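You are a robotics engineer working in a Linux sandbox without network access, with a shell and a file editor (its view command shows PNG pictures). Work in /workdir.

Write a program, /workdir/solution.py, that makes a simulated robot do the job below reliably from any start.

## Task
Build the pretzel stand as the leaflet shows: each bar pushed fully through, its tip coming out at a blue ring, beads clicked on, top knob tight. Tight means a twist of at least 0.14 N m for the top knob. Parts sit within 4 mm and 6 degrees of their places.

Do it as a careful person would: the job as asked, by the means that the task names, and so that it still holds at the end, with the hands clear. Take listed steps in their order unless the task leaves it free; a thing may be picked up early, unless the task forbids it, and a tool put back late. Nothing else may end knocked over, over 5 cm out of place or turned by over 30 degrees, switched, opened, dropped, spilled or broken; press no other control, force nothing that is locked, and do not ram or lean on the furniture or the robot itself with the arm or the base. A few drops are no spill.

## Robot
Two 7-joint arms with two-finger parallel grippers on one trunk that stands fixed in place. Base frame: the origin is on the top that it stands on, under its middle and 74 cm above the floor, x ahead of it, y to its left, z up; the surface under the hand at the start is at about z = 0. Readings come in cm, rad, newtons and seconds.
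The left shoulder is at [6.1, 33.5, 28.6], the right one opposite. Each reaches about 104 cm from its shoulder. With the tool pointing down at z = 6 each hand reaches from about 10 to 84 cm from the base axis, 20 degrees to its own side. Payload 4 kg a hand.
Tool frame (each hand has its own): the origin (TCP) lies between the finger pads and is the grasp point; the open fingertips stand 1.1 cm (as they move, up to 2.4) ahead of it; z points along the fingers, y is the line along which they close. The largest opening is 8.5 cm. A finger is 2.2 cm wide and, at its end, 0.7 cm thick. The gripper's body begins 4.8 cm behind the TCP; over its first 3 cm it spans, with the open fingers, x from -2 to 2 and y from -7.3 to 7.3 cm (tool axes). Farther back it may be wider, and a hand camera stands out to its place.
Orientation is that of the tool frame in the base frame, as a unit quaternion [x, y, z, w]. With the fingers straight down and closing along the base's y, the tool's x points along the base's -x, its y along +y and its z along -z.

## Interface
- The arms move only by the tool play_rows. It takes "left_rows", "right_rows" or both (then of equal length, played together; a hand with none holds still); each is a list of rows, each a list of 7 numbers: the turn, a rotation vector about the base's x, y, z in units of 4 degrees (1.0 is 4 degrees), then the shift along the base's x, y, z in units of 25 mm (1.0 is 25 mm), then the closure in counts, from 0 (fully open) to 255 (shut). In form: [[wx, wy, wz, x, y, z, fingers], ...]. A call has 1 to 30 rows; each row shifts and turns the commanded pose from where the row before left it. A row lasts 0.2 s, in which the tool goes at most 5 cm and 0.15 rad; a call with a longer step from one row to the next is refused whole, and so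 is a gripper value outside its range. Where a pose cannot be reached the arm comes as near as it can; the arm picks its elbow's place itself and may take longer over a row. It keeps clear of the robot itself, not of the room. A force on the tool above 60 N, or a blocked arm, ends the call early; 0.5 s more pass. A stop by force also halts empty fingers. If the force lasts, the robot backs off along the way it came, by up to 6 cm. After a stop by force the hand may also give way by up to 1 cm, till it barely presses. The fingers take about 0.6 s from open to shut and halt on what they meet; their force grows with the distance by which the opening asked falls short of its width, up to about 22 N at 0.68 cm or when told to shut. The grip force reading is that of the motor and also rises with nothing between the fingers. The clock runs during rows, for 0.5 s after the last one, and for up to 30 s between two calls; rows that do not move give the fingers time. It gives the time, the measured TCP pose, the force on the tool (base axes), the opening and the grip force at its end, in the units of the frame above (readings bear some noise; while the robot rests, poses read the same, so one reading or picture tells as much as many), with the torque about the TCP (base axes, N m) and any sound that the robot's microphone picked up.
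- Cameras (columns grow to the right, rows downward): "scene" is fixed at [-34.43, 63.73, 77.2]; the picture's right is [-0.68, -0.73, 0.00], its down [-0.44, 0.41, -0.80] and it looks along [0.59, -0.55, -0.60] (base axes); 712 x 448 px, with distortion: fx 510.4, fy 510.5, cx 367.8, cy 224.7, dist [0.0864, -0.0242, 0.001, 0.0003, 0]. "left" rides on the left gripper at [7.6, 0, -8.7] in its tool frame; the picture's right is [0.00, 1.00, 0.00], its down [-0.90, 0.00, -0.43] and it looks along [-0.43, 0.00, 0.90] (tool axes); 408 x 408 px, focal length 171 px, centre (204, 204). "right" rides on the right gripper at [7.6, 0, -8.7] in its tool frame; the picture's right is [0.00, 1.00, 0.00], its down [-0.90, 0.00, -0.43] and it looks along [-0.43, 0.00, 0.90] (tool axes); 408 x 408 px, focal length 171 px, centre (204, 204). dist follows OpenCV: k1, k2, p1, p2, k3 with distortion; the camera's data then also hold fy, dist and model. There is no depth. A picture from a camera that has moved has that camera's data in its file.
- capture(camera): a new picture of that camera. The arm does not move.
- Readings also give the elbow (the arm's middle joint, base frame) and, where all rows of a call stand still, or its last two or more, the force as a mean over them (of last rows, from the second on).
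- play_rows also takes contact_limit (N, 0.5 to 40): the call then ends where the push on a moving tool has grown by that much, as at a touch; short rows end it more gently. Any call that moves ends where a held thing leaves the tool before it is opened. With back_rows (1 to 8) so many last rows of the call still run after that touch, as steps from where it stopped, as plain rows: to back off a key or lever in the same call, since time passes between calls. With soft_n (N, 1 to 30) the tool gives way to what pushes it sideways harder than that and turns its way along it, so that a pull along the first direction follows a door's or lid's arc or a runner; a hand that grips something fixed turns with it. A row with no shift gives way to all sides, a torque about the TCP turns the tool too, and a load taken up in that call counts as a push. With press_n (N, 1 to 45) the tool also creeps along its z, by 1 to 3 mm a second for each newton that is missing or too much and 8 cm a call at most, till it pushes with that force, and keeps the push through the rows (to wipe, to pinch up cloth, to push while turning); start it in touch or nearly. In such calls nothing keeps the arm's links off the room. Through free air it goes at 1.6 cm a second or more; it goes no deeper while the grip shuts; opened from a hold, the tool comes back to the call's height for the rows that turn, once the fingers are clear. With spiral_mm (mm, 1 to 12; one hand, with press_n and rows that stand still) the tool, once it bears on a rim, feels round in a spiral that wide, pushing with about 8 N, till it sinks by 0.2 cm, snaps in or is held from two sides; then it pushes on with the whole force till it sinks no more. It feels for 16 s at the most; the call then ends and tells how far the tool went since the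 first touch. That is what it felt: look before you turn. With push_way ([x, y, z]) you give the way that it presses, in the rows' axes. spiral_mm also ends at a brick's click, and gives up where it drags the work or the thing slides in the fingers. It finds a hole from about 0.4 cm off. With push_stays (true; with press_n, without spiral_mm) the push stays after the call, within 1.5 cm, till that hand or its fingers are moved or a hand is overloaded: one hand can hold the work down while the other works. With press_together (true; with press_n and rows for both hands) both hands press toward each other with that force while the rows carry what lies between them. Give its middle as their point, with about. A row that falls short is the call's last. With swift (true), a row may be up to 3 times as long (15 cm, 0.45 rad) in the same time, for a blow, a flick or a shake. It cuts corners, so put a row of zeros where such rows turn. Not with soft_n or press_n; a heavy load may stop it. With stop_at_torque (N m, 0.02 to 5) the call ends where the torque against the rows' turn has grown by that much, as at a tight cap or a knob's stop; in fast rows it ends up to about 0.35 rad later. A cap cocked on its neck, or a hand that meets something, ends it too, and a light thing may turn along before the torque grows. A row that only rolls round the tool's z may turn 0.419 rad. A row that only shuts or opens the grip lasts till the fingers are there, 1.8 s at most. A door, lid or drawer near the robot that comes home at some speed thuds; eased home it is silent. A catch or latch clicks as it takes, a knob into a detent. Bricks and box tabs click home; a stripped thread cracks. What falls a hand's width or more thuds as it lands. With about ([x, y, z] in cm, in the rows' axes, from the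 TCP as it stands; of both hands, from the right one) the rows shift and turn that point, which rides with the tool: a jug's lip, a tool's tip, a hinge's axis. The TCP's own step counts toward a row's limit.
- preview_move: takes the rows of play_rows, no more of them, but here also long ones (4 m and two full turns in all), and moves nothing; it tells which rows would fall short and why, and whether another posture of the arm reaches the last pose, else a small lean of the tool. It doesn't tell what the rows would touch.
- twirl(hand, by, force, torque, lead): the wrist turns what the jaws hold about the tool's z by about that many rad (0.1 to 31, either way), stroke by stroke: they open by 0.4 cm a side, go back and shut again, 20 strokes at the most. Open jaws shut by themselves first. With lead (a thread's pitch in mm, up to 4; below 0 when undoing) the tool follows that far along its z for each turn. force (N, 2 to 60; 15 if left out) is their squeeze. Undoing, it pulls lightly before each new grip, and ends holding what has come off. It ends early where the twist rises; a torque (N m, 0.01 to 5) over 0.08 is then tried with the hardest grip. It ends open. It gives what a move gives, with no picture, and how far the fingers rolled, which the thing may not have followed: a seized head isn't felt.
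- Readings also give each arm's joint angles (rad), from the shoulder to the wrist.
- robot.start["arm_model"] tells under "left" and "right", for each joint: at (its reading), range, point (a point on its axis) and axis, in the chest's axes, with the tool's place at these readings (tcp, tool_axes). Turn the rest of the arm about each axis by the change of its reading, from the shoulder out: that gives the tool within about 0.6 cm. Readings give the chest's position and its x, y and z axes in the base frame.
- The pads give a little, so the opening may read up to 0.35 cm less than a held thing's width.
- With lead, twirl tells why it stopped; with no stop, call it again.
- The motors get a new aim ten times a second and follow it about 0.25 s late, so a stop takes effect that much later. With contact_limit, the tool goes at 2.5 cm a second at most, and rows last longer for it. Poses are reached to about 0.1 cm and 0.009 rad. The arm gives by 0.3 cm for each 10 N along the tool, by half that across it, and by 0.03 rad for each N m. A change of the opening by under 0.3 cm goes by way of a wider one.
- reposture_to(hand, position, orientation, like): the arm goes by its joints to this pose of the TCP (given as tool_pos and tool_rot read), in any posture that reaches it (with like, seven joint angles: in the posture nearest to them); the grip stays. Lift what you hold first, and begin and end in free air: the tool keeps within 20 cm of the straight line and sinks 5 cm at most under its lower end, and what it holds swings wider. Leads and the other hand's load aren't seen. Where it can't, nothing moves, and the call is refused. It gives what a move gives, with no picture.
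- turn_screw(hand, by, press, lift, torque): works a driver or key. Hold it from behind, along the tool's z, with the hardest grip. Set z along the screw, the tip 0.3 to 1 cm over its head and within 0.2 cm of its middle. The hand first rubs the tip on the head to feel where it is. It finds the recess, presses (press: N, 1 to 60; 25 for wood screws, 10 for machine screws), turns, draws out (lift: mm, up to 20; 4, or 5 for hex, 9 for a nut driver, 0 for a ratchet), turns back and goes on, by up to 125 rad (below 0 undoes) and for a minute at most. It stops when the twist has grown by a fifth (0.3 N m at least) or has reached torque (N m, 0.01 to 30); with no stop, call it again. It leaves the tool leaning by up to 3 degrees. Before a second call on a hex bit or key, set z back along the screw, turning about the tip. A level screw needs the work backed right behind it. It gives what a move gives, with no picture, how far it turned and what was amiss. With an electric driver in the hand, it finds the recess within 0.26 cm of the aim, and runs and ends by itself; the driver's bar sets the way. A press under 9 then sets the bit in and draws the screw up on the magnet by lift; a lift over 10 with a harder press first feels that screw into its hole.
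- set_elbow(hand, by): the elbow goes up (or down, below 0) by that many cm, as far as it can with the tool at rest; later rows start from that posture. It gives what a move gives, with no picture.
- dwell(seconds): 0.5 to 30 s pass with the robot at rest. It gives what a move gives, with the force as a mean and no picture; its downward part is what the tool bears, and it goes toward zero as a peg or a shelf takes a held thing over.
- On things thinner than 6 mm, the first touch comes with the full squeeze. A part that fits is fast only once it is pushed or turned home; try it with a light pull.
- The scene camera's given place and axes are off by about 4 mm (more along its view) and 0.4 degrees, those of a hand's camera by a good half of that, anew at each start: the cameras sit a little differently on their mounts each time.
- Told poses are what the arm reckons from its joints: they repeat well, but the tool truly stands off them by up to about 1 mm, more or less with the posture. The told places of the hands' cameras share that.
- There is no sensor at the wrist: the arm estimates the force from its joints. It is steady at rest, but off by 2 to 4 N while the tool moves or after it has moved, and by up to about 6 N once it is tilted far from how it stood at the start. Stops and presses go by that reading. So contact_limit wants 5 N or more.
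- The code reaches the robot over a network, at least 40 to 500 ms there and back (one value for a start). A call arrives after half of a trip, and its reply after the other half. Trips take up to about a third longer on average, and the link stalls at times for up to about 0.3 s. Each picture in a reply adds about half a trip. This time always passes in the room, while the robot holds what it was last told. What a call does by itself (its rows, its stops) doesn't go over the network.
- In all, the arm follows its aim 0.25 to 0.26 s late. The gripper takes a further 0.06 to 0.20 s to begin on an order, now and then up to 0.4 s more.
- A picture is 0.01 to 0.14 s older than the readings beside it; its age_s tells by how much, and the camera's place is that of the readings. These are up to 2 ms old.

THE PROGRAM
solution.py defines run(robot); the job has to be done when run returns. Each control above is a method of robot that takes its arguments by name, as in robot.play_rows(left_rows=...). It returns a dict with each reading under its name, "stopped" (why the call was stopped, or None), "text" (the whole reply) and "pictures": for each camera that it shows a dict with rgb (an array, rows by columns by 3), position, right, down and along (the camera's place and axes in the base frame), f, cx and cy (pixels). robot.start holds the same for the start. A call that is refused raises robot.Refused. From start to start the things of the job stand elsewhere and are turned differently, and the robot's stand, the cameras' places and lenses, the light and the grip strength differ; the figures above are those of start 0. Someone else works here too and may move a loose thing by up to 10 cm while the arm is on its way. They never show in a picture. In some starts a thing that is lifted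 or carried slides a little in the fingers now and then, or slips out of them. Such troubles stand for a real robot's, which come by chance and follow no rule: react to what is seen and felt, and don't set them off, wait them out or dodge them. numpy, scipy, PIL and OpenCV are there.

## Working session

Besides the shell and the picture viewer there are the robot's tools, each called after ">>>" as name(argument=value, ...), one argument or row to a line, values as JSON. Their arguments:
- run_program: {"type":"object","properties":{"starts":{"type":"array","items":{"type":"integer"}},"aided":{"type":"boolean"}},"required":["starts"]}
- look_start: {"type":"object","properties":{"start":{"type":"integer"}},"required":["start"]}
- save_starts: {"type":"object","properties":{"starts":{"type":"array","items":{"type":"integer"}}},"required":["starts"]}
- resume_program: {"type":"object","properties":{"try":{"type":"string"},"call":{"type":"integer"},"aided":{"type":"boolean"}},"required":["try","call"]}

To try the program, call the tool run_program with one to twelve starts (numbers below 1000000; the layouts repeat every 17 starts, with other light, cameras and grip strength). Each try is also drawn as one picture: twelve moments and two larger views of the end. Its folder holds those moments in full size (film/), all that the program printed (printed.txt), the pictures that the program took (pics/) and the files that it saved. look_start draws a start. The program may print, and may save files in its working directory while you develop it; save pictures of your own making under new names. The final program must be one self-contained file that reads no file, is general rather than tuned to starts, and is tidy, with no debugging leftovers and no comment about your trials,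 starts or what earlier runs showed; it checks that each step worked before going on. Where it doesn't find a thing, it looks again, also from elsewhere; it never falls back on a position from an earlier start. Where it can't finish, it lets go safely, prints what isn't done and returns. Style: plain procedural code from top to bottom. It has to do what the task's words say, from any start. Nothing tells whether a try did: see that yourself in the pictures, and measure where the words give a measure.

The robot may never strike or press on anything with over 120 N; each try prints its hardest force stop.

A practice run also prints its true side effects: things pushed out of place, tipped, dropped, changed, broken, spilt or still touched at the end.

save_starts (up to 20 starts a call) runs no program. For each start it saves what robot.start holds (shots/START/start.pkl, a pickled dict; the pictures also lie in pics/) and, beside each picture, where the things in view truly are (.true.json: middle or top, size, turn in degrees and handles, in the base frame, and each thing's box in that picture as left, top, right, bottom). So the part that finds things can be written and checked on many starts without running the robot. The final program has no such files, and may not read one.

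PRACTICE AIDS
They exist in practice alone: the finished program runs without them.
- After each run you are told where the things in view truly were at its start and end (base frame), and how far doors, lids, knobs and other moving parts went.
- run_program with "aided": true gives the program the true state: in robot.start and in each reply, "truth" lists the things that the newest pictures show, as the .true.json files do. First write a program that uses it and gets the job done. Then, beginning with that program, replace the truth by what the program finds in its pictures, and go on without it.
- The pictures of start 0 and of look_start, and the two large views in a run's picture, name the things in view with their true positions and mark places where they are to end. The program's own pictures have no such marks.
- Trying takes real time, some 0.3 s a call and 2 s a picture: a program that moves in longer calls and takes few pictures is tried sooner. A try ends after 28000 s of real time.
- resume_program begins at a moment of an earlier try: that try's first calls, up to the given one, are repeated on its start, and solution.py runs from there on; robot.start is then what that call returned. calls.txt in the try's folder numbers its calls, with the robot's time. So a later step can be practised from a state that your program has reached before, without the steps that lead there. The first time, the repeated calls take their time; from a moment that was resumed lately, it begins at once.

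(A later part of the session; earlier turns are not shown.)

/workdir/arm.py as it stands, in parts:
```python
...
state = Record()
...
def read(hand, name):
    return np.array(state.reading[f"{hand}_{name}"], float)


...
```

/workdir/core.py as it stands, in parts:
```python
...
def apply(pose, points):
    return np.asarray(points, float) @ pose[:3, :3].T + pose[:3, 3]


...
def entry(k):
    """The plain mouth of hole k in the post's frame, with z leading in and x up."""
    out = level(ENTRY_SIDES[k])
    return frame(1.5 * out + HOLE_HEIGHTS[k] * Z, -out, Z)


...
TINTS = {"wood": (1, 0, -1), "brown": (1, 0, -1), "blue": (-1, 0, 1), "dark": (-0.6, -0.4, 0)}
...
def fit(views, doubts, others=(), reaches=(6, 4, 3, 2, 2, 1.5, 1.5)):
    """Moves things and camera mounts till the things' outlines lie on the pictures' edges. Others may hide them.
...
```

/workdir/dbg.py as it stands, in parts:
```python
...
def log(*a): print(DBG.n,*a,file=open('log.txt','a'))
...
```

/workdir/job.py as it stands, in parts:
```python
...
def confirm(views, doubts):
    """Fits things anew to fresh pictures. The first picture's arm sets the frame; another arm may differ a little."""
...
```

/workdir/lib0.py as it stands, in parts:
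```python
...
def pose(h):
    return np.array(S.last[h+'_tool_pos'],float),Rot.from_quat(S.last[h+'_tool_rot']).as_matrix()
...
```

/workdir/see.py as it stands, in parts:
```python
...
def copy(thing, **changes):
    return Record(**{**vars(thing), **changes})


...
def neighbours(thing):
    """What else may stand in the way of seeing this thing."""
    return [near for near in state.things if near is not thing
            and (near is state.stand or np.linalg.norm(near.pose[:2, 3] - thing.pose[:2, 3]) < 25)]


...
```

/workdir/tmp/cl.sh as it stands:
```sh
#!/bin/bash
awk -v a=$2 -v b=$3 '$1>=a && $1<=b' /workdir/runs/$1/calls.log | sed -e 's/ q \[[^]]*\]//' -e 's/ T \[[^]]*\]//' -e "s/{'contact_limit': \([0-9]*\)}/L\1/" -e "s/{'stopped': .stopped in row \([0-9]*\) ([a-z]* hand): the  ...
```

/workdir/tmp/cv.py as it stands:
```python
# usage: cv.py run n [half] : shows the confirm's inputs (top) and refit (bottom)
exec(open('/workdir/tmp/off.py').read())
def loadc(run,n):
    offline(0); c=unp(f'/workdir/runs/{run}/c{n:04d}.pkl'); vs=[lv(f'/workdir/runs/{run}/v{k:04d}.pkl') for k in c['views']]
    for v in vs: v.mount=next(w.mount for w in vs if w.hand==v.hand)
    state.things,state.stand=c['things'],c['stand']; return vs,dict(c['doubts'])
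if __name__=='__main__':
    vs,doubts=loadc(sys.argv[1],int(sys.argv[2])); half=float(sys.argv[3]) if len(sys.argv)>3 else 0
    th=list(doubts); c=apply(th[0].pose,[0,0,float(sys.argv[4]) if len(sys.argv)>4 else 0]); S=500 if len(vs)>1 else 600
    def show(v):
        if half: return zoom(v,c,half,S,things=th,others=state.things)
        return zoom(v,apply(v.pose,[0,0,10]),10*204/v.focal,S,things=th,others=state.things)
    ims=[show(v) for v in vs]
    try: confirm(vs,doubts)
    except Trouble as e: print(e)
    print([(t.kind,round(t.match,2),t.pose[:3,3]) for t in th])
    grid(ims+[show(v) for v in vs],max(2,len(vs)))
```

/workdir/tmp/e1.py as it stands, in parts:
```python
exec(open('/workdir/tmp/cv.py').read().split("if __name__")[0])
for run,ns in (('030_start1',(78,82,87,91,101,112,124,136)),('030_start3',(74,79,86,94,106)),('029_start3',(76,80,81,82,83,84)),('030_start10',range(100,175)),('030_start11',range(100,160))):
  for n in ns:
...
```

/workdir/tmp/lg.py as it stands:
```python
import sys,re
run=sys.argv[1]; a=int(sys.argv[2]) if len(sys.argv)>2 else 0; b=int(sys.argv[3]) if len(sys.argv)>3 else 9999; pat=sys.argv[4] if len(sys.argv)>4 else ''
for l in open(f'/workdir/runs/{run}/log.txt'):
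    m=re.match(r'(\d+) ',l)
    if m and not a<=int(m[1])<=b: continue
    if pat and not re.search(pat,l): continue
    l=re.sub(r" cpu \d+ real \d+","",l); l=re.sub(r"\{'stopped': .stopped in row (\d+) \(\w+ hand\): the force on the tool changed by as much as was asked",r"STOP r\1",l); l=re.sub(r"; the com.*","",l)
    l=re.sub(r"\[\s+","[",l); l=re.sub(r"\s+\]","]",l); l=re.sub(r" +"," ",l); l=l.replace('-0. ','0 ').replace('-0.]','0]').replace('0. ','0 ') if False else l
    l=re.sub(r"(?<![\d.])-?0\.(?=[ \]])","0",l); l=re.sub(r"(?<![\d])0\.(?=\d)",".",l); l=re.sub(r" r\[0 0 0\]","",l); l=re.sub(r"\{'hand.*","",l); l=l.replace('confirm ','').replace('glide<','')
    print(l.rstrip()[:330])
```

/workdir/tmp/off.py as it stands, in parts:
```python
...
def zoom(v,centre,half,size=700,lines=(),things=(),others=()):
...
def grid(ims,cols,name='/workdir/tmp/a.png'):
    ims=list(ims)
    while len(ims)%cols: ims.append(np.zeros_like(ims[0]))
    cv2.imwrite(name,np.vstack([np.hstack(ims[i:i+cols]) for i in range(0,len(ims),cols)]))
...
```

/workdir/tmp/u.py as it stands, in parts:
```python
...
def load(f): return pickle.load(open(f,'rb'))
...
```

```bash
cd /workdir && cat > tmp/e5.py <<'E'
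import pickle,glob,sys,numpy as np
sys.path.insert(0,'/workdir/tmp')
for run in sys.argv[1:]:
  last={}; post=None
  for f in sorted(glob.glob(f'/workdir/runs/{run}/v*.pkl')):
    try: v=pickle.load(open(f,'rb'))
    except Exception as e: print(e); break
    T=v['truth'] or []
    post=next((x for x in T if 'post' in x['name']),None)
    if not post or post['tilt']>10: continue
    for x in T:
        if 'hanging' in x['name'] and x['centre'][2]>12:
            d=np.array(x['centre'])-post['centre']; r=np.hypot(*d[:2]); k=round((x['centre'][2]-13.5)/4)
            if r<3:
                key=(round(r,1),x['tilt'],post['tilt'])
                if k not in last or abs(last[k][0]-key[0])>0.11 or last[k][1]!=key[1]: print(f"{f[-8:-4]}:k{k} r{r:.2f} t{x['tilt']} p{post['tilt']}",end=' | '); last[k]=key
  print('\n')
E
python3 tmp/e5.py 031_start8 031_start11 031_start1 031_start10 031_start3 030_start11
```

```text
0174:k0 r0.50 t88 p0 | 0200:k0 r0.80 t89 p0 | 0251:k0 r0.60 t90 p0 | 0324:k1 r0.60 t88 p0 | 0350:k1 r0.71 t89 p0 | 0406:k1 r0.60 t90 p0 | 0486:k2 r0.50 t88 p0 | 0541:k2 r0.50 t89 p0 | 0570:k2 r0.51 t90 p0 | 0584:k2 r0.90 t88 p0 | 0673:k3 r0.50 t89 p0 | 0697:k3 r0.61 t90 p0 | 

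0191:k0 r0.60 t88 p0 | 0222:k0 r0.60 t89 p0 | 0236:k0 r0.60 t90 p0 | 0299:k1 r0.60 t88 p0 | 0324:k1 r0.60 t90 p0 | 0402:k2 r0.60 t88 p0 | 0424:k2 r0.60 t90 p0 | 0493:k1 r0.90 t88 p0 | 0548:k3 r0.50 t89 p0 | 0577:k3 r0.50 t90 p0 | 0577:k1 r0.80 t89 p0 | 0623:k1 r0.80 t88 p0 | 0635:k1 r0.80 t89 p0 | 0690:k1 r0.80 t88 p0 | 

0257:k0 r0.60 t88 p0 | 0283:k0 r0.50 t90 p0 | 0360:k1 r0.70 t88 p0 | 0390:k1 r0.90 t88 p0 | 

0195:k0 r0.60 t88 p0 | 0229:k0 r0.50 t90 p0 | 

0249:k0 r0.50 t88 p0 | 0277:k0 r0.60 t89 p0 | 0294:k0 r0.60 t90 p0 | 

0204:k0 r0.60 t88 p0 | 0229:k0 r0.90 t88 p0 | 0234:k0 r1.10 t88 p0 | 0257:k0 r1.40 t88 p0 | 0342:k0 r0.60 t90 p0 | 0417:k1 r0.60 t88 p0 | 0444:k1 r0.91 t88 p0 | 0470:k1 r1.50 t88 p0 | 
```

```bash
cd /workdir && python3 tmp/lg.py 031_start10 52 9999 "==|TROUBLE|set_bead|build_level|heard|knob|REF" | grep -v found; grep -n -o "heard.*" runs/031_start10/calls.log | head; grep heard runs/031_start*/calls.log | cut -c1-60
```

```text
109 == slide_stand t 189.2
120 == build_level 0 t 210.8
185 ! push_along<build_level l F [1.4, -.5, -.3] STOP r9
203 - set_bead bar bead t 353.7
211 set_bead [209, 211] | bar m.98 [30.89 22.27 13.55] d[.02 -.15 .04] r[-.6 1.4 0] E[-.01 .04 .07]
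211 set_bead [211] | bead m.91 [22.89 12.97 20.59] d[.04 0 .1] E[-.01 .07 -.01]
216 ! set_bead<build_level r F [2.8, -2.5, -2.2] STOP r15
229 build_level [229] | post m.84 [30.91 20.49 3.02] d[-.33 -.12 -.01] r[-.3 .1 -2.] E[-.07 -.01 -.03] | bar m1.00 [30.9 22.33 13.41] d[-.13 -.01 -.06] r[.5 .1 0] E[.01 .4 -.06] | bead m.89 [30.97 10.5 13.65] d[-.17 -.05 .26] E[.27 .1 .15]
229 TROUBLE the bar is not fully through ['build_level:1435']
229 == let_go t 403.8
229 == survey t 403.8
256 == build_level 0 t 444.9
281 ! push_along<build_level l F [2.2, -.7, -.3] STOP r10
291 build_level [291] | post m.87 [30.94 20.23 3.02] d[-.32 -.25 .06] r[-.2 .1 .1] E[-.09 .05 -.03] | bar m.99 [30.73 22.09 13.33] d[-.13 -.05 -.03] r[.9 .4 0] E[-.19 .36 -.16] | bead m.86 [30.48 10.09 13.33] d[-.14 -.15 .47] E[-.12 -.11 -.17]
291 TROUBLE the bead has not clicked home ['build_level:1433']
291 == let_go t 525.0
291 == survey t 525.0
319 == build_level 0 t 568.1
340 ! push_along<build_level l F [.4, -.6, .4] STOP r11
351 build_level [351] | post m.90 [30.7 20.06 2.92] d[-.3 -.07 -.02] r[-.3 .1 .3] E[-.24 .06 -.13] | bar m.99 [30.7 21.78 13.31] d[-.13 -.09 .04] r[.6 .6 0] E[-.12 .35 -.18] | bead m.93 [30.35 9.87 13.3] d[-.11 -.09 .46] E[-.15 -.03 -.2]
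351 TROUBLE the bead has not clicked home ['build_level:1433']
351 == let_go t 651.5
351 == survey t 651.5
374 == build_level 0 t 684.1
404 build_level [404] | post m.89 [30.68 19.45 2.92] d[-.61 -.03 -.01] r[-.1 .1 .8] E[-.26 .07 -.13] | bar m.99 [30.66 21.2 13.32] d[-.11 -.05 .36] r[1.1 .5 0] E[-.15 .27 -.17] | bead m.88 [30.3 9.28 13.31] d[-.11 -.14 .78] E[-.2 -.02 -.19]
404 TROUBLE the bead has not clicked home ['build_level:1433']
165:heard': 'snap', 'stopped in row 15 (right hand)': "the force on the tool changed by as much as was asked; the commanded pose now lies on the row's line, as far along as the tool got"}
runs/031_start1/calls.log:272 glide<set_bead<build_level r 5
runs/031_start1/calls.log:396 glide<set_bead<build_level r 8
runs/031_start10/calls.log:216 glide<set_bead<build_level r 
runs/031_start11/calls.log:211 glide<set_bead<build_level r 
runs/031_start11/calls.log:314 glide<set_bead<build_level r 
runs/031_start11/calls.log:415 glide<set_bead<build_level r 
runs/031_start11/calls.log:567 glide<set_bead<build_level r 
runs/031_start3/calls.log:266 glide<set_bead<build_level r 4
runs/031_start8/calls.log:189 glide<set_bead<build_level r 3
runs/031_start8/calls.log:339 glide<set_bead<build_level r 7
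runs/031_start8/calls.log:560 glide<set_bead<build_level r 1
runs/031_start8/calls.log:687 glide<set_bead<build_level r 1
```

```bash
cd /workdir && cat > tmp/e6.py <<'E'
import pickle,glob,sys,numpy as np
run,k,a,b=sys.argv[1],*map(int,sys.argv[2:5])
for f in sorted(glob.glob(f'/workdir/runs/{run}/v*.pkl')):
    if not a<=int(f[-8:-4])<=b: continue
    T=pickle.load(open(f,'rb'))['truth'] or []
    print(f[-8:-4],[(x['name'][-4:],x['centre'],x['yaw'],x['tilt']) for x in T if 'post' in x['name'] or 'foot' in x['name'] or abs(x['centre'][2]-13.5-4*k)<1 and ('bar' in x['name'] or 'bead' in x['name'])])
E
python3 tmp/e6.py 031_start8 2 570 600; tmp/cl.sh 031_start8 570 585 xxx; python3 tmp/e6.py 031_start11 1 400 495;  python3 tmp/lg.py 031_start11 400 500 "==| - " 
```

```text
0570 [('foot', [33.1, 0.7, 1.5], -2.0, 0), ('post', [33.0, 0.7, 14.9], 89.0, 0), (' bar', [33.1, 1.2, 21.5], 180.0, 90), ('bead', [32.9, -9.4, 21.5], 179.0, 90)]
0584 [('foot', [32.9, 1.0, 1.5], 88.0, 0), ('post', [32.9, 1.0, 14.9], 180.0, 0), (' bar', [32.0, 1.0, 21.5], -82.0, 88), ('bead', [42.6, 1.0, 21.8], -88.0, 88)]
0586 [('foot', [32.9, 1.0, 1.5], 88.0, 0), ('post', [32.9, 1.0, 14.9], 180.0, 0), (' bar', [32.0, 1.0, 21.5], -82.0, 88), ('bead', [42.6, 1.0, 21.8], -88.0, 88)]
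0589 [('foot', [32.9, 1.0, 1.5], 88.0, 0), ('post', [32.9, 1.0, 14.9], 180.0, 0), (' bar', [32.0, 1.0, 21.5], -82.0, 88), ('bead', [42.6, 1.0, 21.8], -88.0, 88)]
0595 [('foot', [32.9, 1.0, 1.5], 88.0, 0), ('post', [32.9, 1.0, 14.9], 180.0, 0), (' bar', [32.0, 1.0, 21.5], -82.0, 88), ('bead', [42.6, 1.0, 21.8], -88.0, 88)]
571 try_to_go<park<turn_stand l 1219.3 [30.13 39.43 40.04] F [0.0 -0.3 0.5] op 0.0  
572 open_to<turn_stand<build_level r 1220.6 [35.99 -0.13 31.64] F [-0.2 4.1 -1.2] op 6.52  
573 try_to_go<go<turn_stand r 1222.1 [33.98 0.28 33.16] F [-0.1 4.2 0.2] op 6.52  
574 try_to_go<go<turn_stand r 1223.9 [32.17 -1.5 35.02] F [1.0 2.3 0.8] op 6.52  
575 try_to_go<go<turn_stand r 1225.3 [32.78 0.86 35.44] F [-0.5 1.3 0.3] op 6.52  
576 move<turn_stand r 1229.4 [32.86 0.76 27.49] F [-0.9 0.9 2.0] op 6.52 L15 
577 open_to<shut_on<turn_stand r 1231.0 [32.86 0.75 27.52] F [-1.0 1.9 1.2] op 3.0  
578 turn_stand<build_level r 1235.8 [32.87 0.73 27.52] F [-1.1 3.1 1.3] op 3.0  
579 open_to<turn_stand<build_level r 1237.2 [32.87 0.75 27.51] F [-0.1 1.0 1.6] op 6.56  
580 withdraw<turn_stand r 1241.3 [32.91 0.79 35.49] F [-0.3 2.6 0.8] op 6.56 L15 
581 try_to_go<park<examine l 1242.4 [30.13 39.43 40.04] F [0.1 0.9 1.3] op 0.0  
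582 open_to<watch<examine r 1243.8 [32.91 0.78 35.44] F [-0.2 2.0 0.3] op 8.52  
583 try_to_go<go<watch r 1247.2 [26.81 -40.43 8.53] F [-1.9 3.7 -1.6] op 8.52  
585 try_to_go<go<watch r 1250.5 [26.9 -40.29 8.6] F [-2.3 2.8 -2.4] op 8.52  
0402 [('foot', [37.5, 2.8, 1.5], -1.0, 0), ('post', [37.5, 2.8, 14.9], 90.0, 0), (' bar', [37.0, 2.8, 17.5], 90.0, 90), ('bead', [47.6, 2.8, 17.5], -90.0, 90)]
0407 [('foot', [37.5, 2.8, 1.5], -1.0, 0), ('post', [37.5, 2.8, 14.9], 90.0, 0), (' bar', [37.0, 2.8, 17.5], 90.0, 90), ('bead', [47.6, 2.8, 17.5], -90.0, 90)]
0410 [('foot', [37.5, 2.8, 1.5], -1.0, 0), ('post', [37.5, 2.8, 14.9], 90.0, 0), (' bar', [37.0, 2.8, 17.5], 90.0, 90), ('bead', [47.6, 2.8, 17.5], -90.0, 90)]
0412 [('foot', [37.5, 2.8, 1.5], -1.0, 0), ('post', [37.5, 2.8, 14.9], 90.0, 0), (' bar', [37.0, 2.8, 17.5], 90.0, 90), ('bead', [47.6, 2.8, 17.5], -90.0, 90)]
0424 [('foot', [37.5, 2.8, 1.5], -1.0, 0), ('post', [37.5, 2.8, 14.9], 89.0, 0), (' bar', [37.0, 2.8, 17.5], 89.0, 90), ('bead', [47.6, 2.7, 17.5], -91.0, 90)]
0427 [('foot', [37.5, 2.8, 1.5], -1.0, 0), ('post', [37.5, 2.8, 14.9], 89.0, 0), (' bar', [37.0, 2.8, 17.5], 89.0, 90), ('bead', [47.6, 2.7, 17.5], -91.0, 90)]
0429 [('foot', [37.5, 2.8, 1.5], -1.0, 0), ('post', [37.5, 2.8, 14.9], 89.0, 0), (' bar', [37.0, 2.8, 17.5], 89.0, 90), ('bead', [47.6, 2.7, 17.5], -91.0, 90)]
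0431 [('foot', [37.5, 2.8, 1.5], -1.0, 0), ('post', [37.5, 2.8, 14.9], 89.0, 0), (' bar', [37.0, 2.8, 17.5], 89.0, 90), ('bead', [47.6, 2.7, 17.5], -91.0, 90)]
0433 [('foot', [37.5, 2.8, 1.5], -1.0, 0), ('post', [37.5, 2.8, 14.9], 89.0, 0), (' bar', [37.0, 2.8, 17.5], 89.0, 90), ('bead', [47.6, 2.7, 17.5], -91.0, 90)]
0435 [('foot', [37.5, 2.8, 1.5], -1.0, 0), ('post', [37.5, 2.8, 14.9], 89.0, 0), (' bar', [37.0, 2.8, 17.5], 89.0, 90), ('bead', [47.6, 2.7, 17.5], -91.0, 90)]
0439 [('foot', [37.5, 2.8, 1.5], -1.0, 0), ('post', [37.5, 2.8, 14.9], 89.0, 0), (' bar', [37.0, 2.8, 17.5], 89.0, 90), ('bead', [47.6, 2.7, 17.5], -91.0, 90)]
0441 [('foot', [37.5, 2.8, 1.5], -1.0, 0), ('post', [37.5, 2.8, 14.9], 89.0, 0), (' bar', [37.0, 2.8, 17.5], 89.0, 90), ('bead', [47.6, 2.7, 17.5], -91.0, 90)]
0443 [('foot', [37.5, 2.8, 1.5], -1.0, 0), ('post', [37.5, 2.8, 14.9], 89.0, 0), (' bar', [37.0, 2.8, 17.5], 89.0, 90), ('bead', [47.6, 2.7, 17.5], -91.0, 90)]
0445 [('foot', [37.5, 2.8, 1.5], -1.0, 0), ('post', [37.5, 2.8, 14.9], 89.0, 0), (' bar', [37.0, 2.8, 17.5], 89.0, 90), ('bead', [47.6, 2.7, 17.5], -91.0, 90)]
0447 [('foot', [37.5, 2.8, 1.5], -1.0, 0), ('post', [37.5, 2.8, 14.9], 89.0, 0), (' bar', [37.0, 2.8, 17.5], 89.0, 90), ('bead', [47.6, 2.7, 17.5], -91.0, 90)]
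0452 [('foot', [37.5, 2.8, 1.5], -1.0, 0), ('post', [37.5, 2.8, 14.9], 89.0, 0), (' bar', [37.0, 2.8, 17.5], 89.0, 90), ('bead', [47.6, 2.7, 17.5], -91.0, 90)]
0479 [('foot', [37.5, 2.7, 1.5], -1.0, 0), ('post', [37.6, 2.7, 14.9], 89.0, 0), (' bar', [37.0, 2.7, 17.5], 89.0, 90), ('bead', [47.6, 2.5, 17.5], -91.0, 90)]
0493 [('foot', [37.4, 2.9, 1.5], 88.0, 0), ('post', [37.4, 2.9, 14.9], 180.0, 0), (' bar', [37.4, 2.0, 17.5], 173.0, 88), ('bead', [37.5, 12.7, 17.8], -6.0, 88)]
407 - set_bead bar bead t 753.4
424 == let_go t 786.7
424 == survey t 786.7
447 == build_level 2 t 823.8
447 - turn_stand 2 t 823.8
447 - set_bar 2 t 823.8
460 - push_along left 6 t 873.7
479 - secure t 914.6
479 == build_level 3 t 914.6
479 - turn_stand 3 t 914.6
489 - set_bar 3 t 939.1
```

```bash
cd /workdir && export OMP_NUM_THREADS=1 OPENBLAS_NUM_THREADS=1; cat > tmp/e7.py <<'E'
exec(open('/workdir/tmp/cv.py').read().split("if __name__")[0])
ims=[]
for run,n in (('031_start10',291),('031_start8',570)):
    vs,doubts=loadc(run,n); confirm(vs,doubts); th=list(doubts); bar=th[1]
    print([x for x in vs[0].truth if 'hanging' in x['name'] and x['centre'][2]>12][:1])
    ims+=[zoom(vs[0],apply(vs[0].pose,[0,0,10]),10*204/vs[0].focal,330,things=th,others=state.things)]+[zoom(vs[0],apply(bar.pose,[0,0,z]),2.5,330,things=th,others=state.things) for z in (-8.3,0,11)]
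grid(ims,4)
E
python3 tmp/e7.py
```

```text
[{'name': 'hanging bar', 'centre': [30.9, 20.8, 13.5], 'size': [2.3, 2.3, 21.1], 'yaw': -1.0, 'tilt': 90, 'foot_top_z': [12.2, 14.7]}]
[{'name': 'hanging bar', 'centre': [33.1, 1.2, 21.5], 'size': [2.3, 2.3, 21.1], 'yaw': 180.0, 'tilt': 90, 'foot_top_z': [20.0, 22.9]}]
```

View /workdir/tmp/a.png

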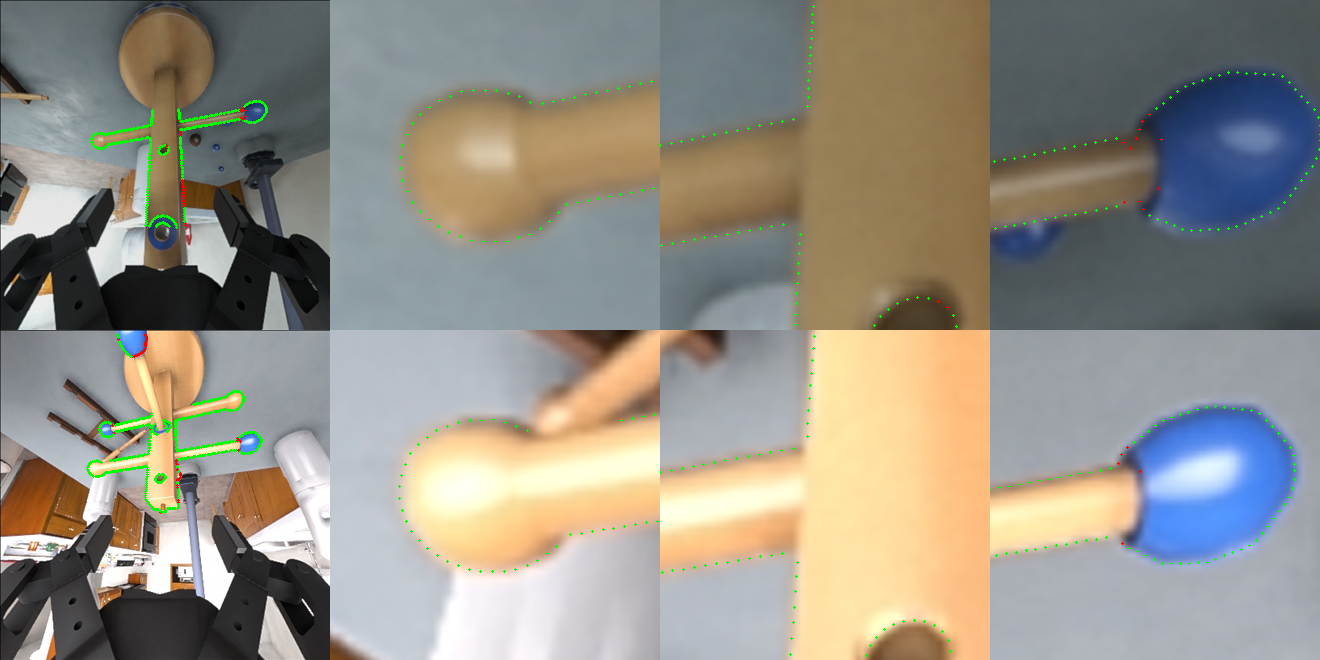

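```bash
cd /workdir && python3 tmp/lg.py 031_start3 294 9999 "" | grep -v -E "found|let_go|survey|turn_stand" | cut -c1-260; tmp/cl.sh 031_start3 334 346
```

```text
294 pick [294] | bar m.95 [36.24 27.37 2.32] d[.23 .03 -.23] r[.7 -1.1 0] E[.16 .24 .3]
299 pick [299] | bar m.90 [36.43 27.37 8.35] d[.04 -.07 -.01] r[0 -.2 0] E[.15 .25 .33]
305 thread_bar [304, 305] | bar m.52 [36.73 15.5 17.43] d[-.14 .62 -.59] r[.5 1.3 -.1] E[-.35 .77 .25] | post m.92 [37.56 -1.54 3.19] d[-.13 -.02 .13] r[.3 .5 .2] E[.27 .12 .14]
308 thread_bar [307, 308] | bar m.38 [37.45 13.25 17.48] d[-.12 -.08 -.38] r[-3.2 3. 0] E[-.39 1.12 .23] | post m.92 [37.56 -1.56 3.19] d[0 .01 0] r[0 .1 -.2] E[.24 .11 .14]
308 TROUBLE the bar is not where it was expected ['set_bar:1333', 'thread_bar:1303', 'confirm:1593', 'confirm:932']
308 - put_down left t 553.8
312 put_down [312] | bar m.93 [27.7 39.61 5.92] d[-.18 -.46 .29] r[2.9 .3 0] E[.77 .06 .09]
342 == build_level 1 t 612.6
342 - set_bar 1 t 612.6
348 pick [348] | bar m.96 [31.08 26.63 2.29] d[.12 .03 -.23] r[.9 -1.1 0] E[.1 .21 .27]
353 pick [353] | bar m.90 [31.18 26.74 8.43] d[.11 -.16 -.12] E[.11 .22 .41]
359 thread_bar [358, 359] | bar m.38 [36.85 15.91 17.09] d[-.46 .32 -1.11] r[-5.3 -4.2 0] E[-.23 1.29 -.07] | post m.90 [37.51 -1.49 3.22] d[-.17 -.26 .08] r[-.3 .2 .1] E[.2 .11 .17]
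359 TROUBLE the bar is not where it was expected ['set_bar:1333', 'thread_bar:1303', 'confirm:1593', 'confirm:932']
359 - put_down left t 651.2
361 put_down [361] | bar m.99 [42.26 43.34 6.76] d[.59 -.4 .85] r[5.1 3.8 .4] E[-.11 .48 .48]
396 == build_level 1 t 722.4
396 - set_bar 1 t 722.4
401 pick [401] | bar m1.00 [41.67 43.53 .82] d[-.02 .06 -.3] r[.5 -.1 0] E[.03 .22 0]
407 pick [407] | bar m.98 [41.64 43.65 6.94] d[.18 -.04 -.11] r[0 -.5 0] E[0 .34 .21]
414 thread_bar [413, 414] | bar m.40 [36.89 16.08 17.26] d[-.26 .35 -1.2] r[-4.4 -4.5 -.1] E[-.28 1.46 -.11] | post m.89 [37.53 -1.49 3.19] d[-.22 -.25 .04] r[-.2 .1 .4] E[.23 .13 .14]
414 TROUBLE the bar is not where it was expected ['set_bar:1333', 'thread_bar:1303', 'confirm:1593', 'confirm:932']
414 STOPPED
414 END t 767.4 troubles 4
335 look_round<survey<_run_code r 606.3 [36.04 -20.0 39.95] F [-0.6 0.1 0.5] op 8.51  
337 look_round<survey<_run_code r 608.4 [36.01 -19.99 39.96] F [-0.1 -1.2 0.6] op 8.51  
339 look_round<survey<_run_code r 610.5 [36.03 -19.98 40.0] F [-1.1 -0.3 0.9] op 8.51  
341 look_round<survey<_run_code r 612.6 [35.98 -20.02 40.02] F [-1.1 0.3 0.4] op 8.51  
```

```bash
cd /workdir && python3 tmp/lg.py 031_start1 410 9999 "" | grep -v -E "let_go|survey|turn_stand" | cut -c1-260; tmp/cl.sh 031_start1 450 468;  tmp/cl.sh 031_start1 500 520
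```

```text
414 - set_bar 2 t 862.1
420 pick [420] | bar m.98 [20.05 28.12 2.08] d[-.2 .13 -.05] r[.6 .1 0] E[.06 .09 .08]
426 pick [426] | bar m.97 [20.06 28.09 8.22] d[.08 -.03 .02] r[-.2 -.4 0] E[.07 .07 .21]
435 thread_bar [434, 435] | bar m.87 [34.78 18.71 21.55] d[.06 -.01 -.03] r[-.5 -.7 0] E[.07 .08 .24] | post m.78 [34.82 2.06 3.1] d[.13 .02 .12] r[-.3 0 .6] E[-.01 -.34 .05]
438 thread_bar [437, 438] | bar m.91 [34.78 16.39 21.56] d[.01 0 -.03] r[-.3 -.3 0] E[.08 .16 .25] | post m.78 [34.82 2.04 3.12] d[.02 0 .01] r[0 -.1 .2] E[-.01 -.34 .07]
448 thread_bar [448] | bar m.89 [34.73 16.33 21.59] d[0 0 0] r[-.2 0 0] E[.04 .1 .19] | post m.90 [34.84 2.04 3.12] d[.01 .02 0] r[-.1 0 0] E[.02 -.34 .07]
454 ! set_bar<build_level l F [.3, -1.3, 1.3] STOP r6
455 ! set_bar<build_level l F [1.7, -.4, 1.4] STOP r3
456 ! set_bar<build_level l F [2.1, -2.8, .7] STOP r4
458 TROUBLE the bar stuck in its hole ['set_bar:1342']
484 found True foot[35.0,1.9,3.0]m.69 post[35.1,1.5,3.1]m.59S bar[35.0,10.3,21.5]m.88S bar[15.2,28.5,2.4]m.85 knob[29.7,-29.5,1.8]m.84 bead[19.3,-48.9,1.0]m1.00 bead[21.0,-37.2,1.0]m.91 clutter 65
484 == build_level 2 t 987.4
484 - set_bar 2 t 987.4
490 set_bar [490] | post m.75 [35.1 1.68 2.98] d[-.15 .01 -.17] r[-.5 -.5 -1.9] E[.01 -.09 -.07] | bar m.75 [36.26 12.56 19.72] d[-1.75 -1.21 -2.31] r[0 1.2 0] E[1.26 2.33 -1.54]
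514 ! set_bar<build_level l F [.8, -1.2, .3] STOP r3
515 ! set_bar<build_level l F [1.1, -2.4, .0] STOP r4
516 ! set_bar<build_level l F [1.4, -3.8, -2.3] STOP r4
518 TROUBLE the bar stuck in its hole ['set_bar:1342']
518 STOPPED
518 END t 1083.7 troubles 4
450 move<settle l 925.2 [34.69 18.56 22.57] F [0.9 0.7 0.7] op 1.49 L15 
451 move<settle l 926.2 [34.52 18.53 22.57] F [1.5 0.3 1.0] op 1.49 L15 
452 move<settle l 927.2 [34.57 18.53 22.52] F [1.7 0.2 0.4] op 1.49 L15 
453 thread_bar<set_bar l 930.3 [34.57 15.4 22.5] F [-0.5 2.3 1.4] op 1.49 L7 
454 set_bar<build_level l 932.4 [34.68 13.82 22.55] F [0.3 -1.3 1.3] op 1.49 L9 STOP r6
455 set_bar<build_level l 933.8 [34.67 13.64 22.54] F [1.7 -0.4 1.4] op 1.49 L9 STOP r3
456 set_bar<build_level l 935.5 [34.76 13.04 22.59] F [2.1 -2.8 0.7] op 1.49 L9 STOP r4
457 open_to<set_bar<build_level l 936.7 [34.68 13.15 22.54] F [1.2 0.5 0.8] op 2.94  
458 withdraw<set_bar l 939.9 [34.45 17.56 26.64] F [1.3 -0.8 -1.3] op 2.94 L15 
459 open_to<let_go<let_go l 941.3 [34.45 17.54 26.62] F [0.8 -0.5 -1.3] op 4.96  
460 open_to<let_go<let_go r 942.5 [35.22 0.15 25.12] F [0.7 2.0 2.2] op 4.96  
461 withdraw<let_go r 945.8 [35.28 -4.13 29.39] F [-0.6 1.4 2.0] op 4.96 L15 
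465 look_round<survey<_run_code l 957.0 [35.97 20.01 39.98] F [0.8 -1.5 0.7] op 4.96  
467 look_round<survey<_run_code l 959.7 [35.97 19.99 40.0] F [0.5 -1.7 1.5] op 4.96  
505 move<take l 1064.7 [36.17 17.27 22.49] F [1.1 1.3 3.3] op 2.94 L15 
506 move<settle l 1066.5 [36.24 15.4 20.76] F [0.6 1.7 0.9] op 2.94 L15 
507 move<settle l 1067.5 [36.34 15.39 20.79] F [-2.0 1.2 1.5] op 2.94 L15 
508 move<settle l 1068.5 [36.21 15.41 20.77] F [-0.7 -0.4 2.6] op 2.94 L15 
509 open_to<shut_on<take l 1069.8 [36.03 15.34 20.74] F [-4.4 -0.4 0.8] op 1.71  
510 move<settle l 1071.5 [35.05 15.4 22.32] F [1.2 -0.4 -7.2] op 1.67 L15 
511 move<settle l 1072.5 [34.83 15.34 22.56] F [0.3 2.8 -5.1] op 1.64 L15 
512 move<settle l 1073.6 [34.83 15.3 22.53] F [0.8 3.0 -3.3] op 1.64 L15 
513 move<settle l 1074.6 [34.8 15.31 22.56] F [2.2 1.8 -3.1] op 1.64 L15 
514 set_bar<build_level l 1076.2 [34.83 15.05 22.49] F [0.8 -1.2 0.3] op 1.64 L9 STOP r3
515 set_bar<build_level l 1077.7 [34.82 14.8 22.49] F [1.1 -2.4 0.0] op 1.64 L9 STOP r4
516 set_bar<build_level l 1079.2 [34.86 14.46 22.5] F [1.4 -3.8 -2.3] op 1.61 L9 STOP r4
517 open_to<set_bar<build_level l 1080.5 [34.83 14.5 22.63] F [1.7 -1.8 -0.4] op 3.01  
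518 withdraw<set_bar l 1083.7 [34.82 18.81 26.78] F [1.6 -1.3 -1.0] op 3.01 L15 
```

```bash
cd /workdir && export OMP_NUM_THREADS=1 OPENBLAS_NUM_THREADS=1; python3 tmp/cv.py 031_start3 359; python3 tmp/lg.py 031_start3 20 292 "found|thread_bar|set_bar|TROUBLE|pick|set_post" | cut -c1-250;
```

```text
the bar is not where it was expected
[('bar', np.float64(0.38), array([36.85, 15.91, 17.09])), ('post', np.float64(0.9), array([37.51, -1.49,  3.22]))]
27 found True foot[16.0,-7.4,3.0]m.99 post[40.9,-5.4,1.5]m.86 bar[41.5,27.8,1.7]m.81 bar[36.2,27.2,1.7]m.76 bar[26.0,25.9,1.8]m.76 bar[31.0,26.5,1.7]m.74 knob[32.6,-23.9,1.8]m.81 bead[38.5,-40.8,1.0]m.99 bead[35.3,-12.7,1.1]m.83 bead[33.2,-34.2,1.0]m
52 found True foot[16.1,-7.4,3.0]m.99 post[40.9,-5.4,1.5]m.85 bar[41.4,27.8,1.9]m.86 bar[36.2,27.1,2.0]m.82 bar[26.1,25.8,2.1]m.78 bar[31.1,26.4,2.0]m.77 knob[32.6,-23.8,1.8]m.79 bead[38.4,-40.8,1.0]m.99 bead[33.1,-34.3,1.0]m.90 bead[35.3,-12.7,1.1]m
52 == set_post t 85.2
58 pick [58] | post m.99 [41.03 -5.46 1.5] d[0 -.08 .11] r[-.1 0 0] E[.09 -.03 0]
66 pick [66] | post m.97 [41.01 -5.42 7.57] d[.07 0 -.02] r[.2 -.2 .1] E[.13 -.08 -.07]
71 set_post [71] | foot m.96 [16.27 -7.25 3.] d[.18 .15 0] r[0 0 -.1] E[.17 .05 0]
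78 set_post [77, 78] | post m.89 [16.22 -7.37 6.38] d[.04 -.02 .06] r[-.5 -.2 0] E[.07 -.01 .13] | foot m.93 [16.26 -7.29 3.] d[0 -.04 0] E[.16 .01 0]
84 set_post [83, 84] | post m.89 [16.31 -7.35 6.04] d[.05 -.03 -.03] r[-.4 -.2 -.1] E[.1 .1 .09] | foot m.95 [16.23 -7.26 3.] d[-.03 .02 0] E[.13 .04 0]
88 ! set_post<build r F [.4, -1.2, -.3] STOP r5
91 set_post [90, 91] | post m.88 [16.18 -7.4 3.86] d[.01 -.01 .01] r[0 -.4 0] E[.01 .04 .11] | foot m.95 [16.18 -7.29 3.] d[-.04 -.04 0] E[.08 .01 0]
94 set_post [93, 94] | post m.89 [16.23 -7.37 6.28] d[0 .02 0] r[.2 .1 .1] E[-.01 .11 .13] | foot m.93 [16.22 -7.26 3.] d[.02 .04 0] E[.12 .04 0]
100 set_post [99, 100] | post m.88 [16.27 -7.27 6.02] d[0 .01 0] r[.2 -.1 .1] E[.03 .09 .07] | foot m.95 [16.22 -7.26 3.] d[.01 -.01 0] E[.12 .04 0]
101 ! set_post<build r F [-.5, -1.1, 1.4] STOP r12
103 set_post [102, 103] | post m.88 [16.21 -7.28 3.13] d[0 -.03 .03] r[-.3 -.1 -.1] E[.06 .04 .08] | foot m.97 [16.25 -7.18 3.] d[.01 .09 0] r[0 0 -.1] E[.15 .02 0]
107 set_post [106, 107] | post m.95 [16.22 -7.18 3.] d[-.03 -.01 0] r[0 -.4 -1.] E[.03 .04 -.05] | foot m.97 [16.26 -7.17 2.99] d[.01 .01 -.01] E[.16 .03 -.01]
131 - set_bar 0 t 226.6
137 pick [137] | bar m.99 [41.39 27.97 2.21] d[.35 0 -.22] r[.7 -.8 0] E[.12 .15 .19]
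142 pick [142] | bar m.96 [41.41 28.07 8.36] d[.12 -.08 -.06] r[0 .1 0] E[.14 .25 .34]
151 thread_bar [150, 151] | bar m.90 [37.53 16.09 13.58] d[.07 .02 0] r[0 -.7 0] E[.22 .16 .37] | post m.82 [37.55 -.27 3.04] d[.21 -.18 .05] r[-.4 -.4 -.5] E[.06 .16 -.01]
157 thread_bar [156, 157] | bar m.95 [37.82 14. 13.63] d[.06 0 0] r[.1 .2 0] E[.2 .17 .43] | post m.87 [37.53 -.21 3.07] d[.06 .02 .03] r[.1 -.1 -.4] E[.06 .19 .02]
167 thread_bar [167] | bar m.76 [37.77 14.01 13.71] d[0 0 0] r[-.2 0 0] E[.14 .18 .4] | post m.94 [37.61 -.22 3.07] d[-.01 -.08 0] E[.13 .17 .02]
170 ! set_bar<build_level l F [1.7, -1.9, 1.6] STOP r14
171 ! set_bar<build_level l F [1.8, -1.9, .9] STOP r4
172 ! set_bar<build_level l F [1.7, -2.4, 1.0] STOP r5
174 TROUBLE the bar stuck in its hole ['set_bar:1342']
201 found True foot[37.5,-1.2,3.0]m.76? post[37.5,-1.2,3.1]m.67S bar[37.7,4.3,13.6]m.66S bar[26.1,25.8,2.1]m.83 bar[31.2,26.4,2.1]m.87 bar[36.3,27.1,2.1]m.85 knob[32.7,-23.9,1.8]m.94 bead[18.2,-30.5,1.0]m.98 bead[38.5,-40.8,1.0]m.91 bead[33.2,-34.3,1
201 - set_bar 0 t 335.4
207 set_bar [207] | post m.77 [37.37 -.98 2.94] d[.19 .12 -.16] r[-.3 -.5 1.4] E[-.24 .11 -.11] | bar m1.00 [37.75 4.26 13.5] d[-.06 -.08 .07] r[.4 .2 0] E[.12 -.07 .12]
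249 pick [249] | bead m1.00 [38.29 -40.81 1.05] d[-.16 .03 0] E[-.01 -.01 -.05]
257 pick [257] | bead m.83 [38.35 -40.76 7.14] d[.03 0 .07] E[-.05 .04 .04]
288 - set_bar 1 t 521.9
```

View /workdir/tmp/a.png

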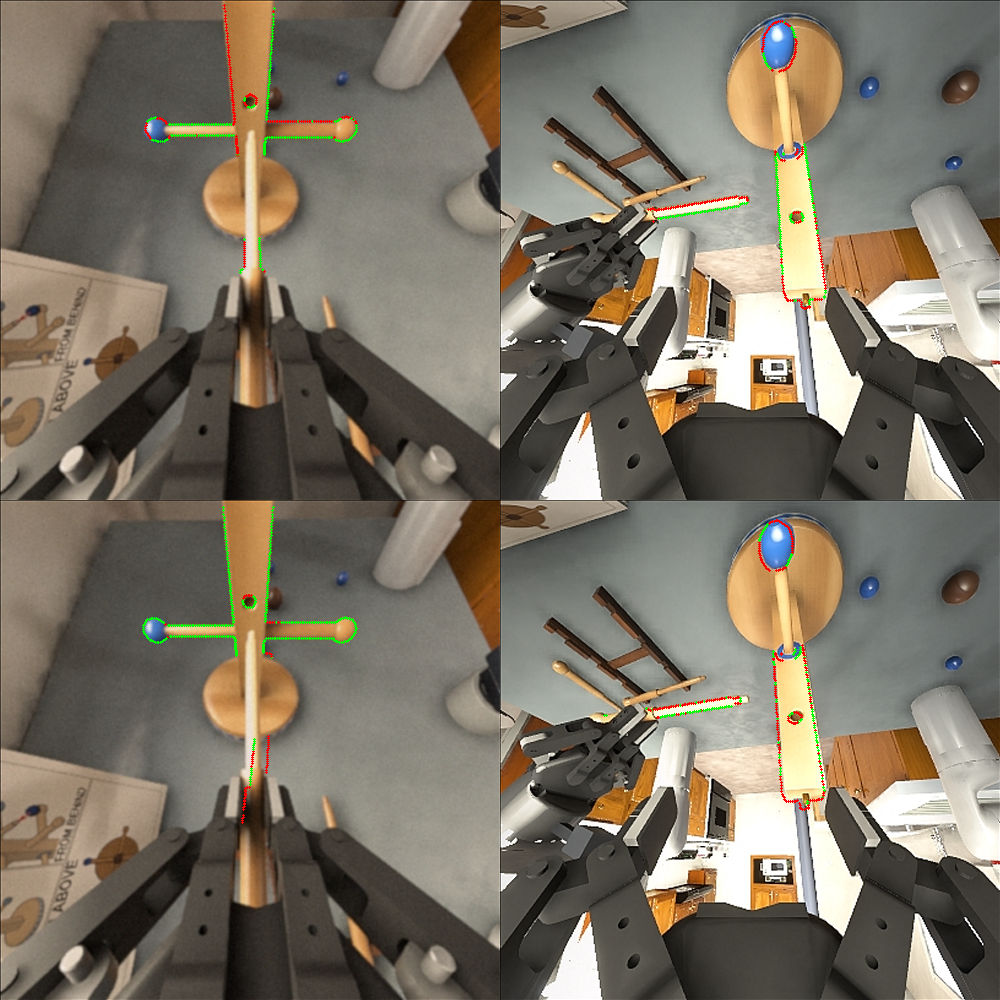

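```bash
cd /workdir && export OMP_NUM_THREADS=1 OPENBLAS_NUM_THREADS=1; cat > tmp/ev.py <<'E'
# evaluates recorded confirms against truth
exec(open('/workdir/tmp/cv.py').read().split("if __name__")[0])
import re
MID={'post':11.85,'bar':0.93,'foot':-1.5,'bead':0,'knob':0}
def err(t,v):
    c=apply(t.pose,[0,0,MID[t.kind]]); cand=[np.array(x['centre']) for x in (v.truth or []) if x['name'].split()[-1]==t.kind and 'centre' in x]
    return min((c-x for x in cand),key=np.linalg.norm) if cand else np.full(3,np.nan)
def cases(runs,stage):
    for run in runs:
        for l in open(f'/workdir/runs/{run}/log.txt'):
            m=re.match(r'(\d+) +confirm (\w+) (\[.*?\])(.*)',l)
            if m and re.search(stage,m[2]+m[3]+m[4]): yield run,int(m[1]),m[2]
R=[f'031_start{s}' for s in (1,3,8,10,11)]+['030_start10','030_start11']
if __name__=='__main__':
    for run,n,st in cases(R,r'thread_bar\[\d+, '):
        o=f'{run[4:]:8}{n:4}'
        for a in (0,0.3,0.6):
            TINTS['wood']=(1+a/3,a/3,-1+a/3)
            vs,d=loadc(run,n)
            try: confirm(vs,d)
            except Trouble: pass
            bar,post=d; e=err(bar,vs[-1])-err(post,vs[-1]); o+=f' | {bar.match:.2f} {post.match:.2f} {e[0]:+.2f} {e[1]:+.2f} {e[2]:+.2f}'
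        print(o.replace('0.','.'))
E
python3 tmp/ev.py
```

```text
start1   217 | .90 .99 +.02 +.12 +.19 | .97 1.00 +.02 +.15 +.21 | .81 1.00 +.01 +.17 +.23
start1   220 | .97 .99 +.09 +.13 +.21 | .96 1.00 +.08 +.16 +.24 | .88 1.00 +.07 +.16 +.27
start1   317 | .93 .88 +.07 +.06 +.20 | .83 .87 +.04 +.13 +.26 | .82 .85 +.14 +.15 +.09
start1   323 | 1.00 .88 -.01 +.07 +.25 | .88 .86 -.06 +.14 +.29 | .70 .81 -.07 +.14 +.24
start1   435 | .87 .78 +.08 +.42 +.19 | .88 .75 +.18 +.37 +.26 | .87 .71 +.18 +.34 +.26
start1   438 | .91 .78 +.10 +.50 +.18 | .92 .75 +.20 +.47 +.24 | .84 .71 +.20 +.41 +.25
start3   151 | .91 .82 +.16 +.01 +.38 | .93 .89 +.18 -.00 +.28 | .89 .89 +.19 +.09 +.24
start3   157 | .95 .87 +.14 -.02 +.41 | .97 .91 +.16 +.02 +.32 | .90 .91 +.17 +.04 +.27
start3   305 | .52 .92 -.62 +.65 +.11 | .78 .91 -.04 +.19 -.20 | .75 .90 -.06 +.18 -.14
start3   308 | .39 .92 -.63 +1.01 +.09 | .71 .92 -.09 +.11 -.26 | .69 .92 -.09 +.13 -.06
start3   359 | .38 .90 -.43 +1.18 -.24 | .94 .93 -.04 +.12 +.28 | .90 .95 -.05 +.18 +.27
start3   414 | .40 .89 -.51 +1.32 -.25 | .91 .92 -.10 +.15 +.29 | .91 .95 -.11 +.19 +.29
start8   136 | .94 1.00 +.05 +.13 +.30 | .99 1.00 +.04 +.21 +.30 | .94 .99 +.01 +.16 +.29
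start8   141 | .95 1.00 +.01 +.25 +.21 | .97 1.00 -.01 +.20 +.19 | .94 .99 -.03 +.16 +.19
start8   282 | .96 .97 -.02 +.00 +.16 | .94 .93 -.05 +.06 +.16 | .85 .84 -.09 +.08 +.15
start8   288 | .98 .96 -.04 +.02 +.20 | .96 .94 -.07 +.05 +.15 | .88 .83 -.12 +.04 +.11
start8   451 | .90 .96 +.00 +.32 +.21 | .86 .93 -.02 +.35 +.19 | .86 .83 -.04 +.31 +.15
start8   455 | .88 .94 -.01 +.28 +.15 | .87 .93 -.01 +.28 +.15 | .81 .84 -.04 +.27 +.12
start8   634 | .87 .80 -.10 +.00 +.21 | .87 .77 -.15 +.32 +.23 | .87 .73 -.15 +.31 +.23
start8   639 | .95 .83 -.10 -.02 +.24 | .88 .80 -.15 +.05 +.22 | .83 .77 -.22 +.08 +.17
start10  152 | .96 .92 +.16 +.09 +.09 | .91 .82 +.16 +.07 +.11 | .80 .79 +.15 +.07 +.10
start10  155 | .95 .92 +.09 +.07 +.13 | .94 .80 +.09 +.07 +.12 | .93 .79 +.09 +.09 +.11
start11  143 | 1.00 .97 +.12 +.15 -.08 | .94 .91 +.14 +.21 -.07 | .94 .84 +.25 +.12 -.11
start11  147 | .99 .97 +.05 +.17 +.06 | .94 .93 +.04 +.25 +.08 | .86 .91 +.09 +.17 +.11
start11  253 | .96 .96 +.05 +.05 -.02 | .70 .98 +.06 +.13 -.05 | .60 .91 +.03 +.09 +.03
start11  258 | .97 .96 +.04 +.10 +.02 | .71 .97 +.03 +.11 +.04 | .65 .91 +.01 +.11 +.12
start11  358 | .96 .96 +.08 +.06 +.02 | .84 .92 +.14 +.05 -.09 | .72 .86 +.18 +.10 -.04
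start11  364 | .75 .92 +.05 +.07 +.05 | .86 .90 +.12 +.07 -.11 | .84 .84 +.14 +.11 -.04
start11  514 | .94 .90 +.06 +.19 -.21 | .88 .87 +.07 +.35 -.16 | .88 .81 +.04 +.46 -.10
start11  520 | .99 .90 -.02 +.27 -.21 | .90 .86 -.04 +.43 -.15 | .82 .80 -.30 +.81 -.32
start10  175 | .97 .93 +.02 +.24 -.07 | .94 .77 +.14 +.19 -.10 | .91 .73 +.14 +.12 -.04
start10  178 | .95 .94 +.04 +.21 -.08 | .89 .90 +.02 +.30 -.07 | .83 .77 +.14 +.02 -.18
start11  159 | .90 .93 +.03 +.05 -.01 | .82 .92 +.05 +.07 -.02 | .77 .92 +.05 +.09 -.02
start11  164 | .91 .93 -.04 +.02 -.03 | .82 .92 -.03 +.06 -.00 | .76 .92 -.03 +.10 +.00
start11  373 | .99 .95 -.05 +.12 +.01 | .74 .98 -.07 +.14 -.00 | .64 .85 -.02 +.13 -.04
start11  378 | .94 .95 -.10 +.09 +.11 | .76 .97 -.11 +.13 +.15 | .72 .88 -.14 +.11 +.17
```

```bash
cd /workdir && export OMP_NUM_THREADS=1 OPENBLAS_NUM_THREADS=1; cat > tmp/e8.py <<'E'
exec(open('/workdir/tmp/ev.py').read().split("if __name__=='__main__':\n    for run")[0])
ims=[]
def tint(v):
    w=copy(v,rgb=np.dstack([np.clip((v.rgb@TINTS['wood'])*1.5+60,0,255)]*3)); return w
for run,n in (('031_start3',359),('031_start3',157)):
    vs,d=loadc(run,n); bar,post=d
    c=apply(bar.pose,[0,0,5]); h=post.pose@entry(1 if n==359 else 0)
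    ims+=[zoom(vs[1],c,7,330),zoom(tint(vs[1]),c,7,330)]
    vs[1].mount=copy(vs[1].mount); fit(vs,{**d,vs[1].mount:[.15,.15,.15,.1,.1,.1]},neighbours(bar)); print(bar.match,vs[1].mount.pose[:3,3])
    ims+=[zoom(vs[1],h[:3,3],9,330,things=[bar,post],others=state.things),zoom(vs[0],c,5,330,things=[bar,post],others=state.things)]
grid(ims,4)
E
python3 tmp/e8.py
```

```text
0.5882352941176471 [-0.17  0.04  0.18]
0.9495798319327731 [-0.24 -0.03  0.17]
```

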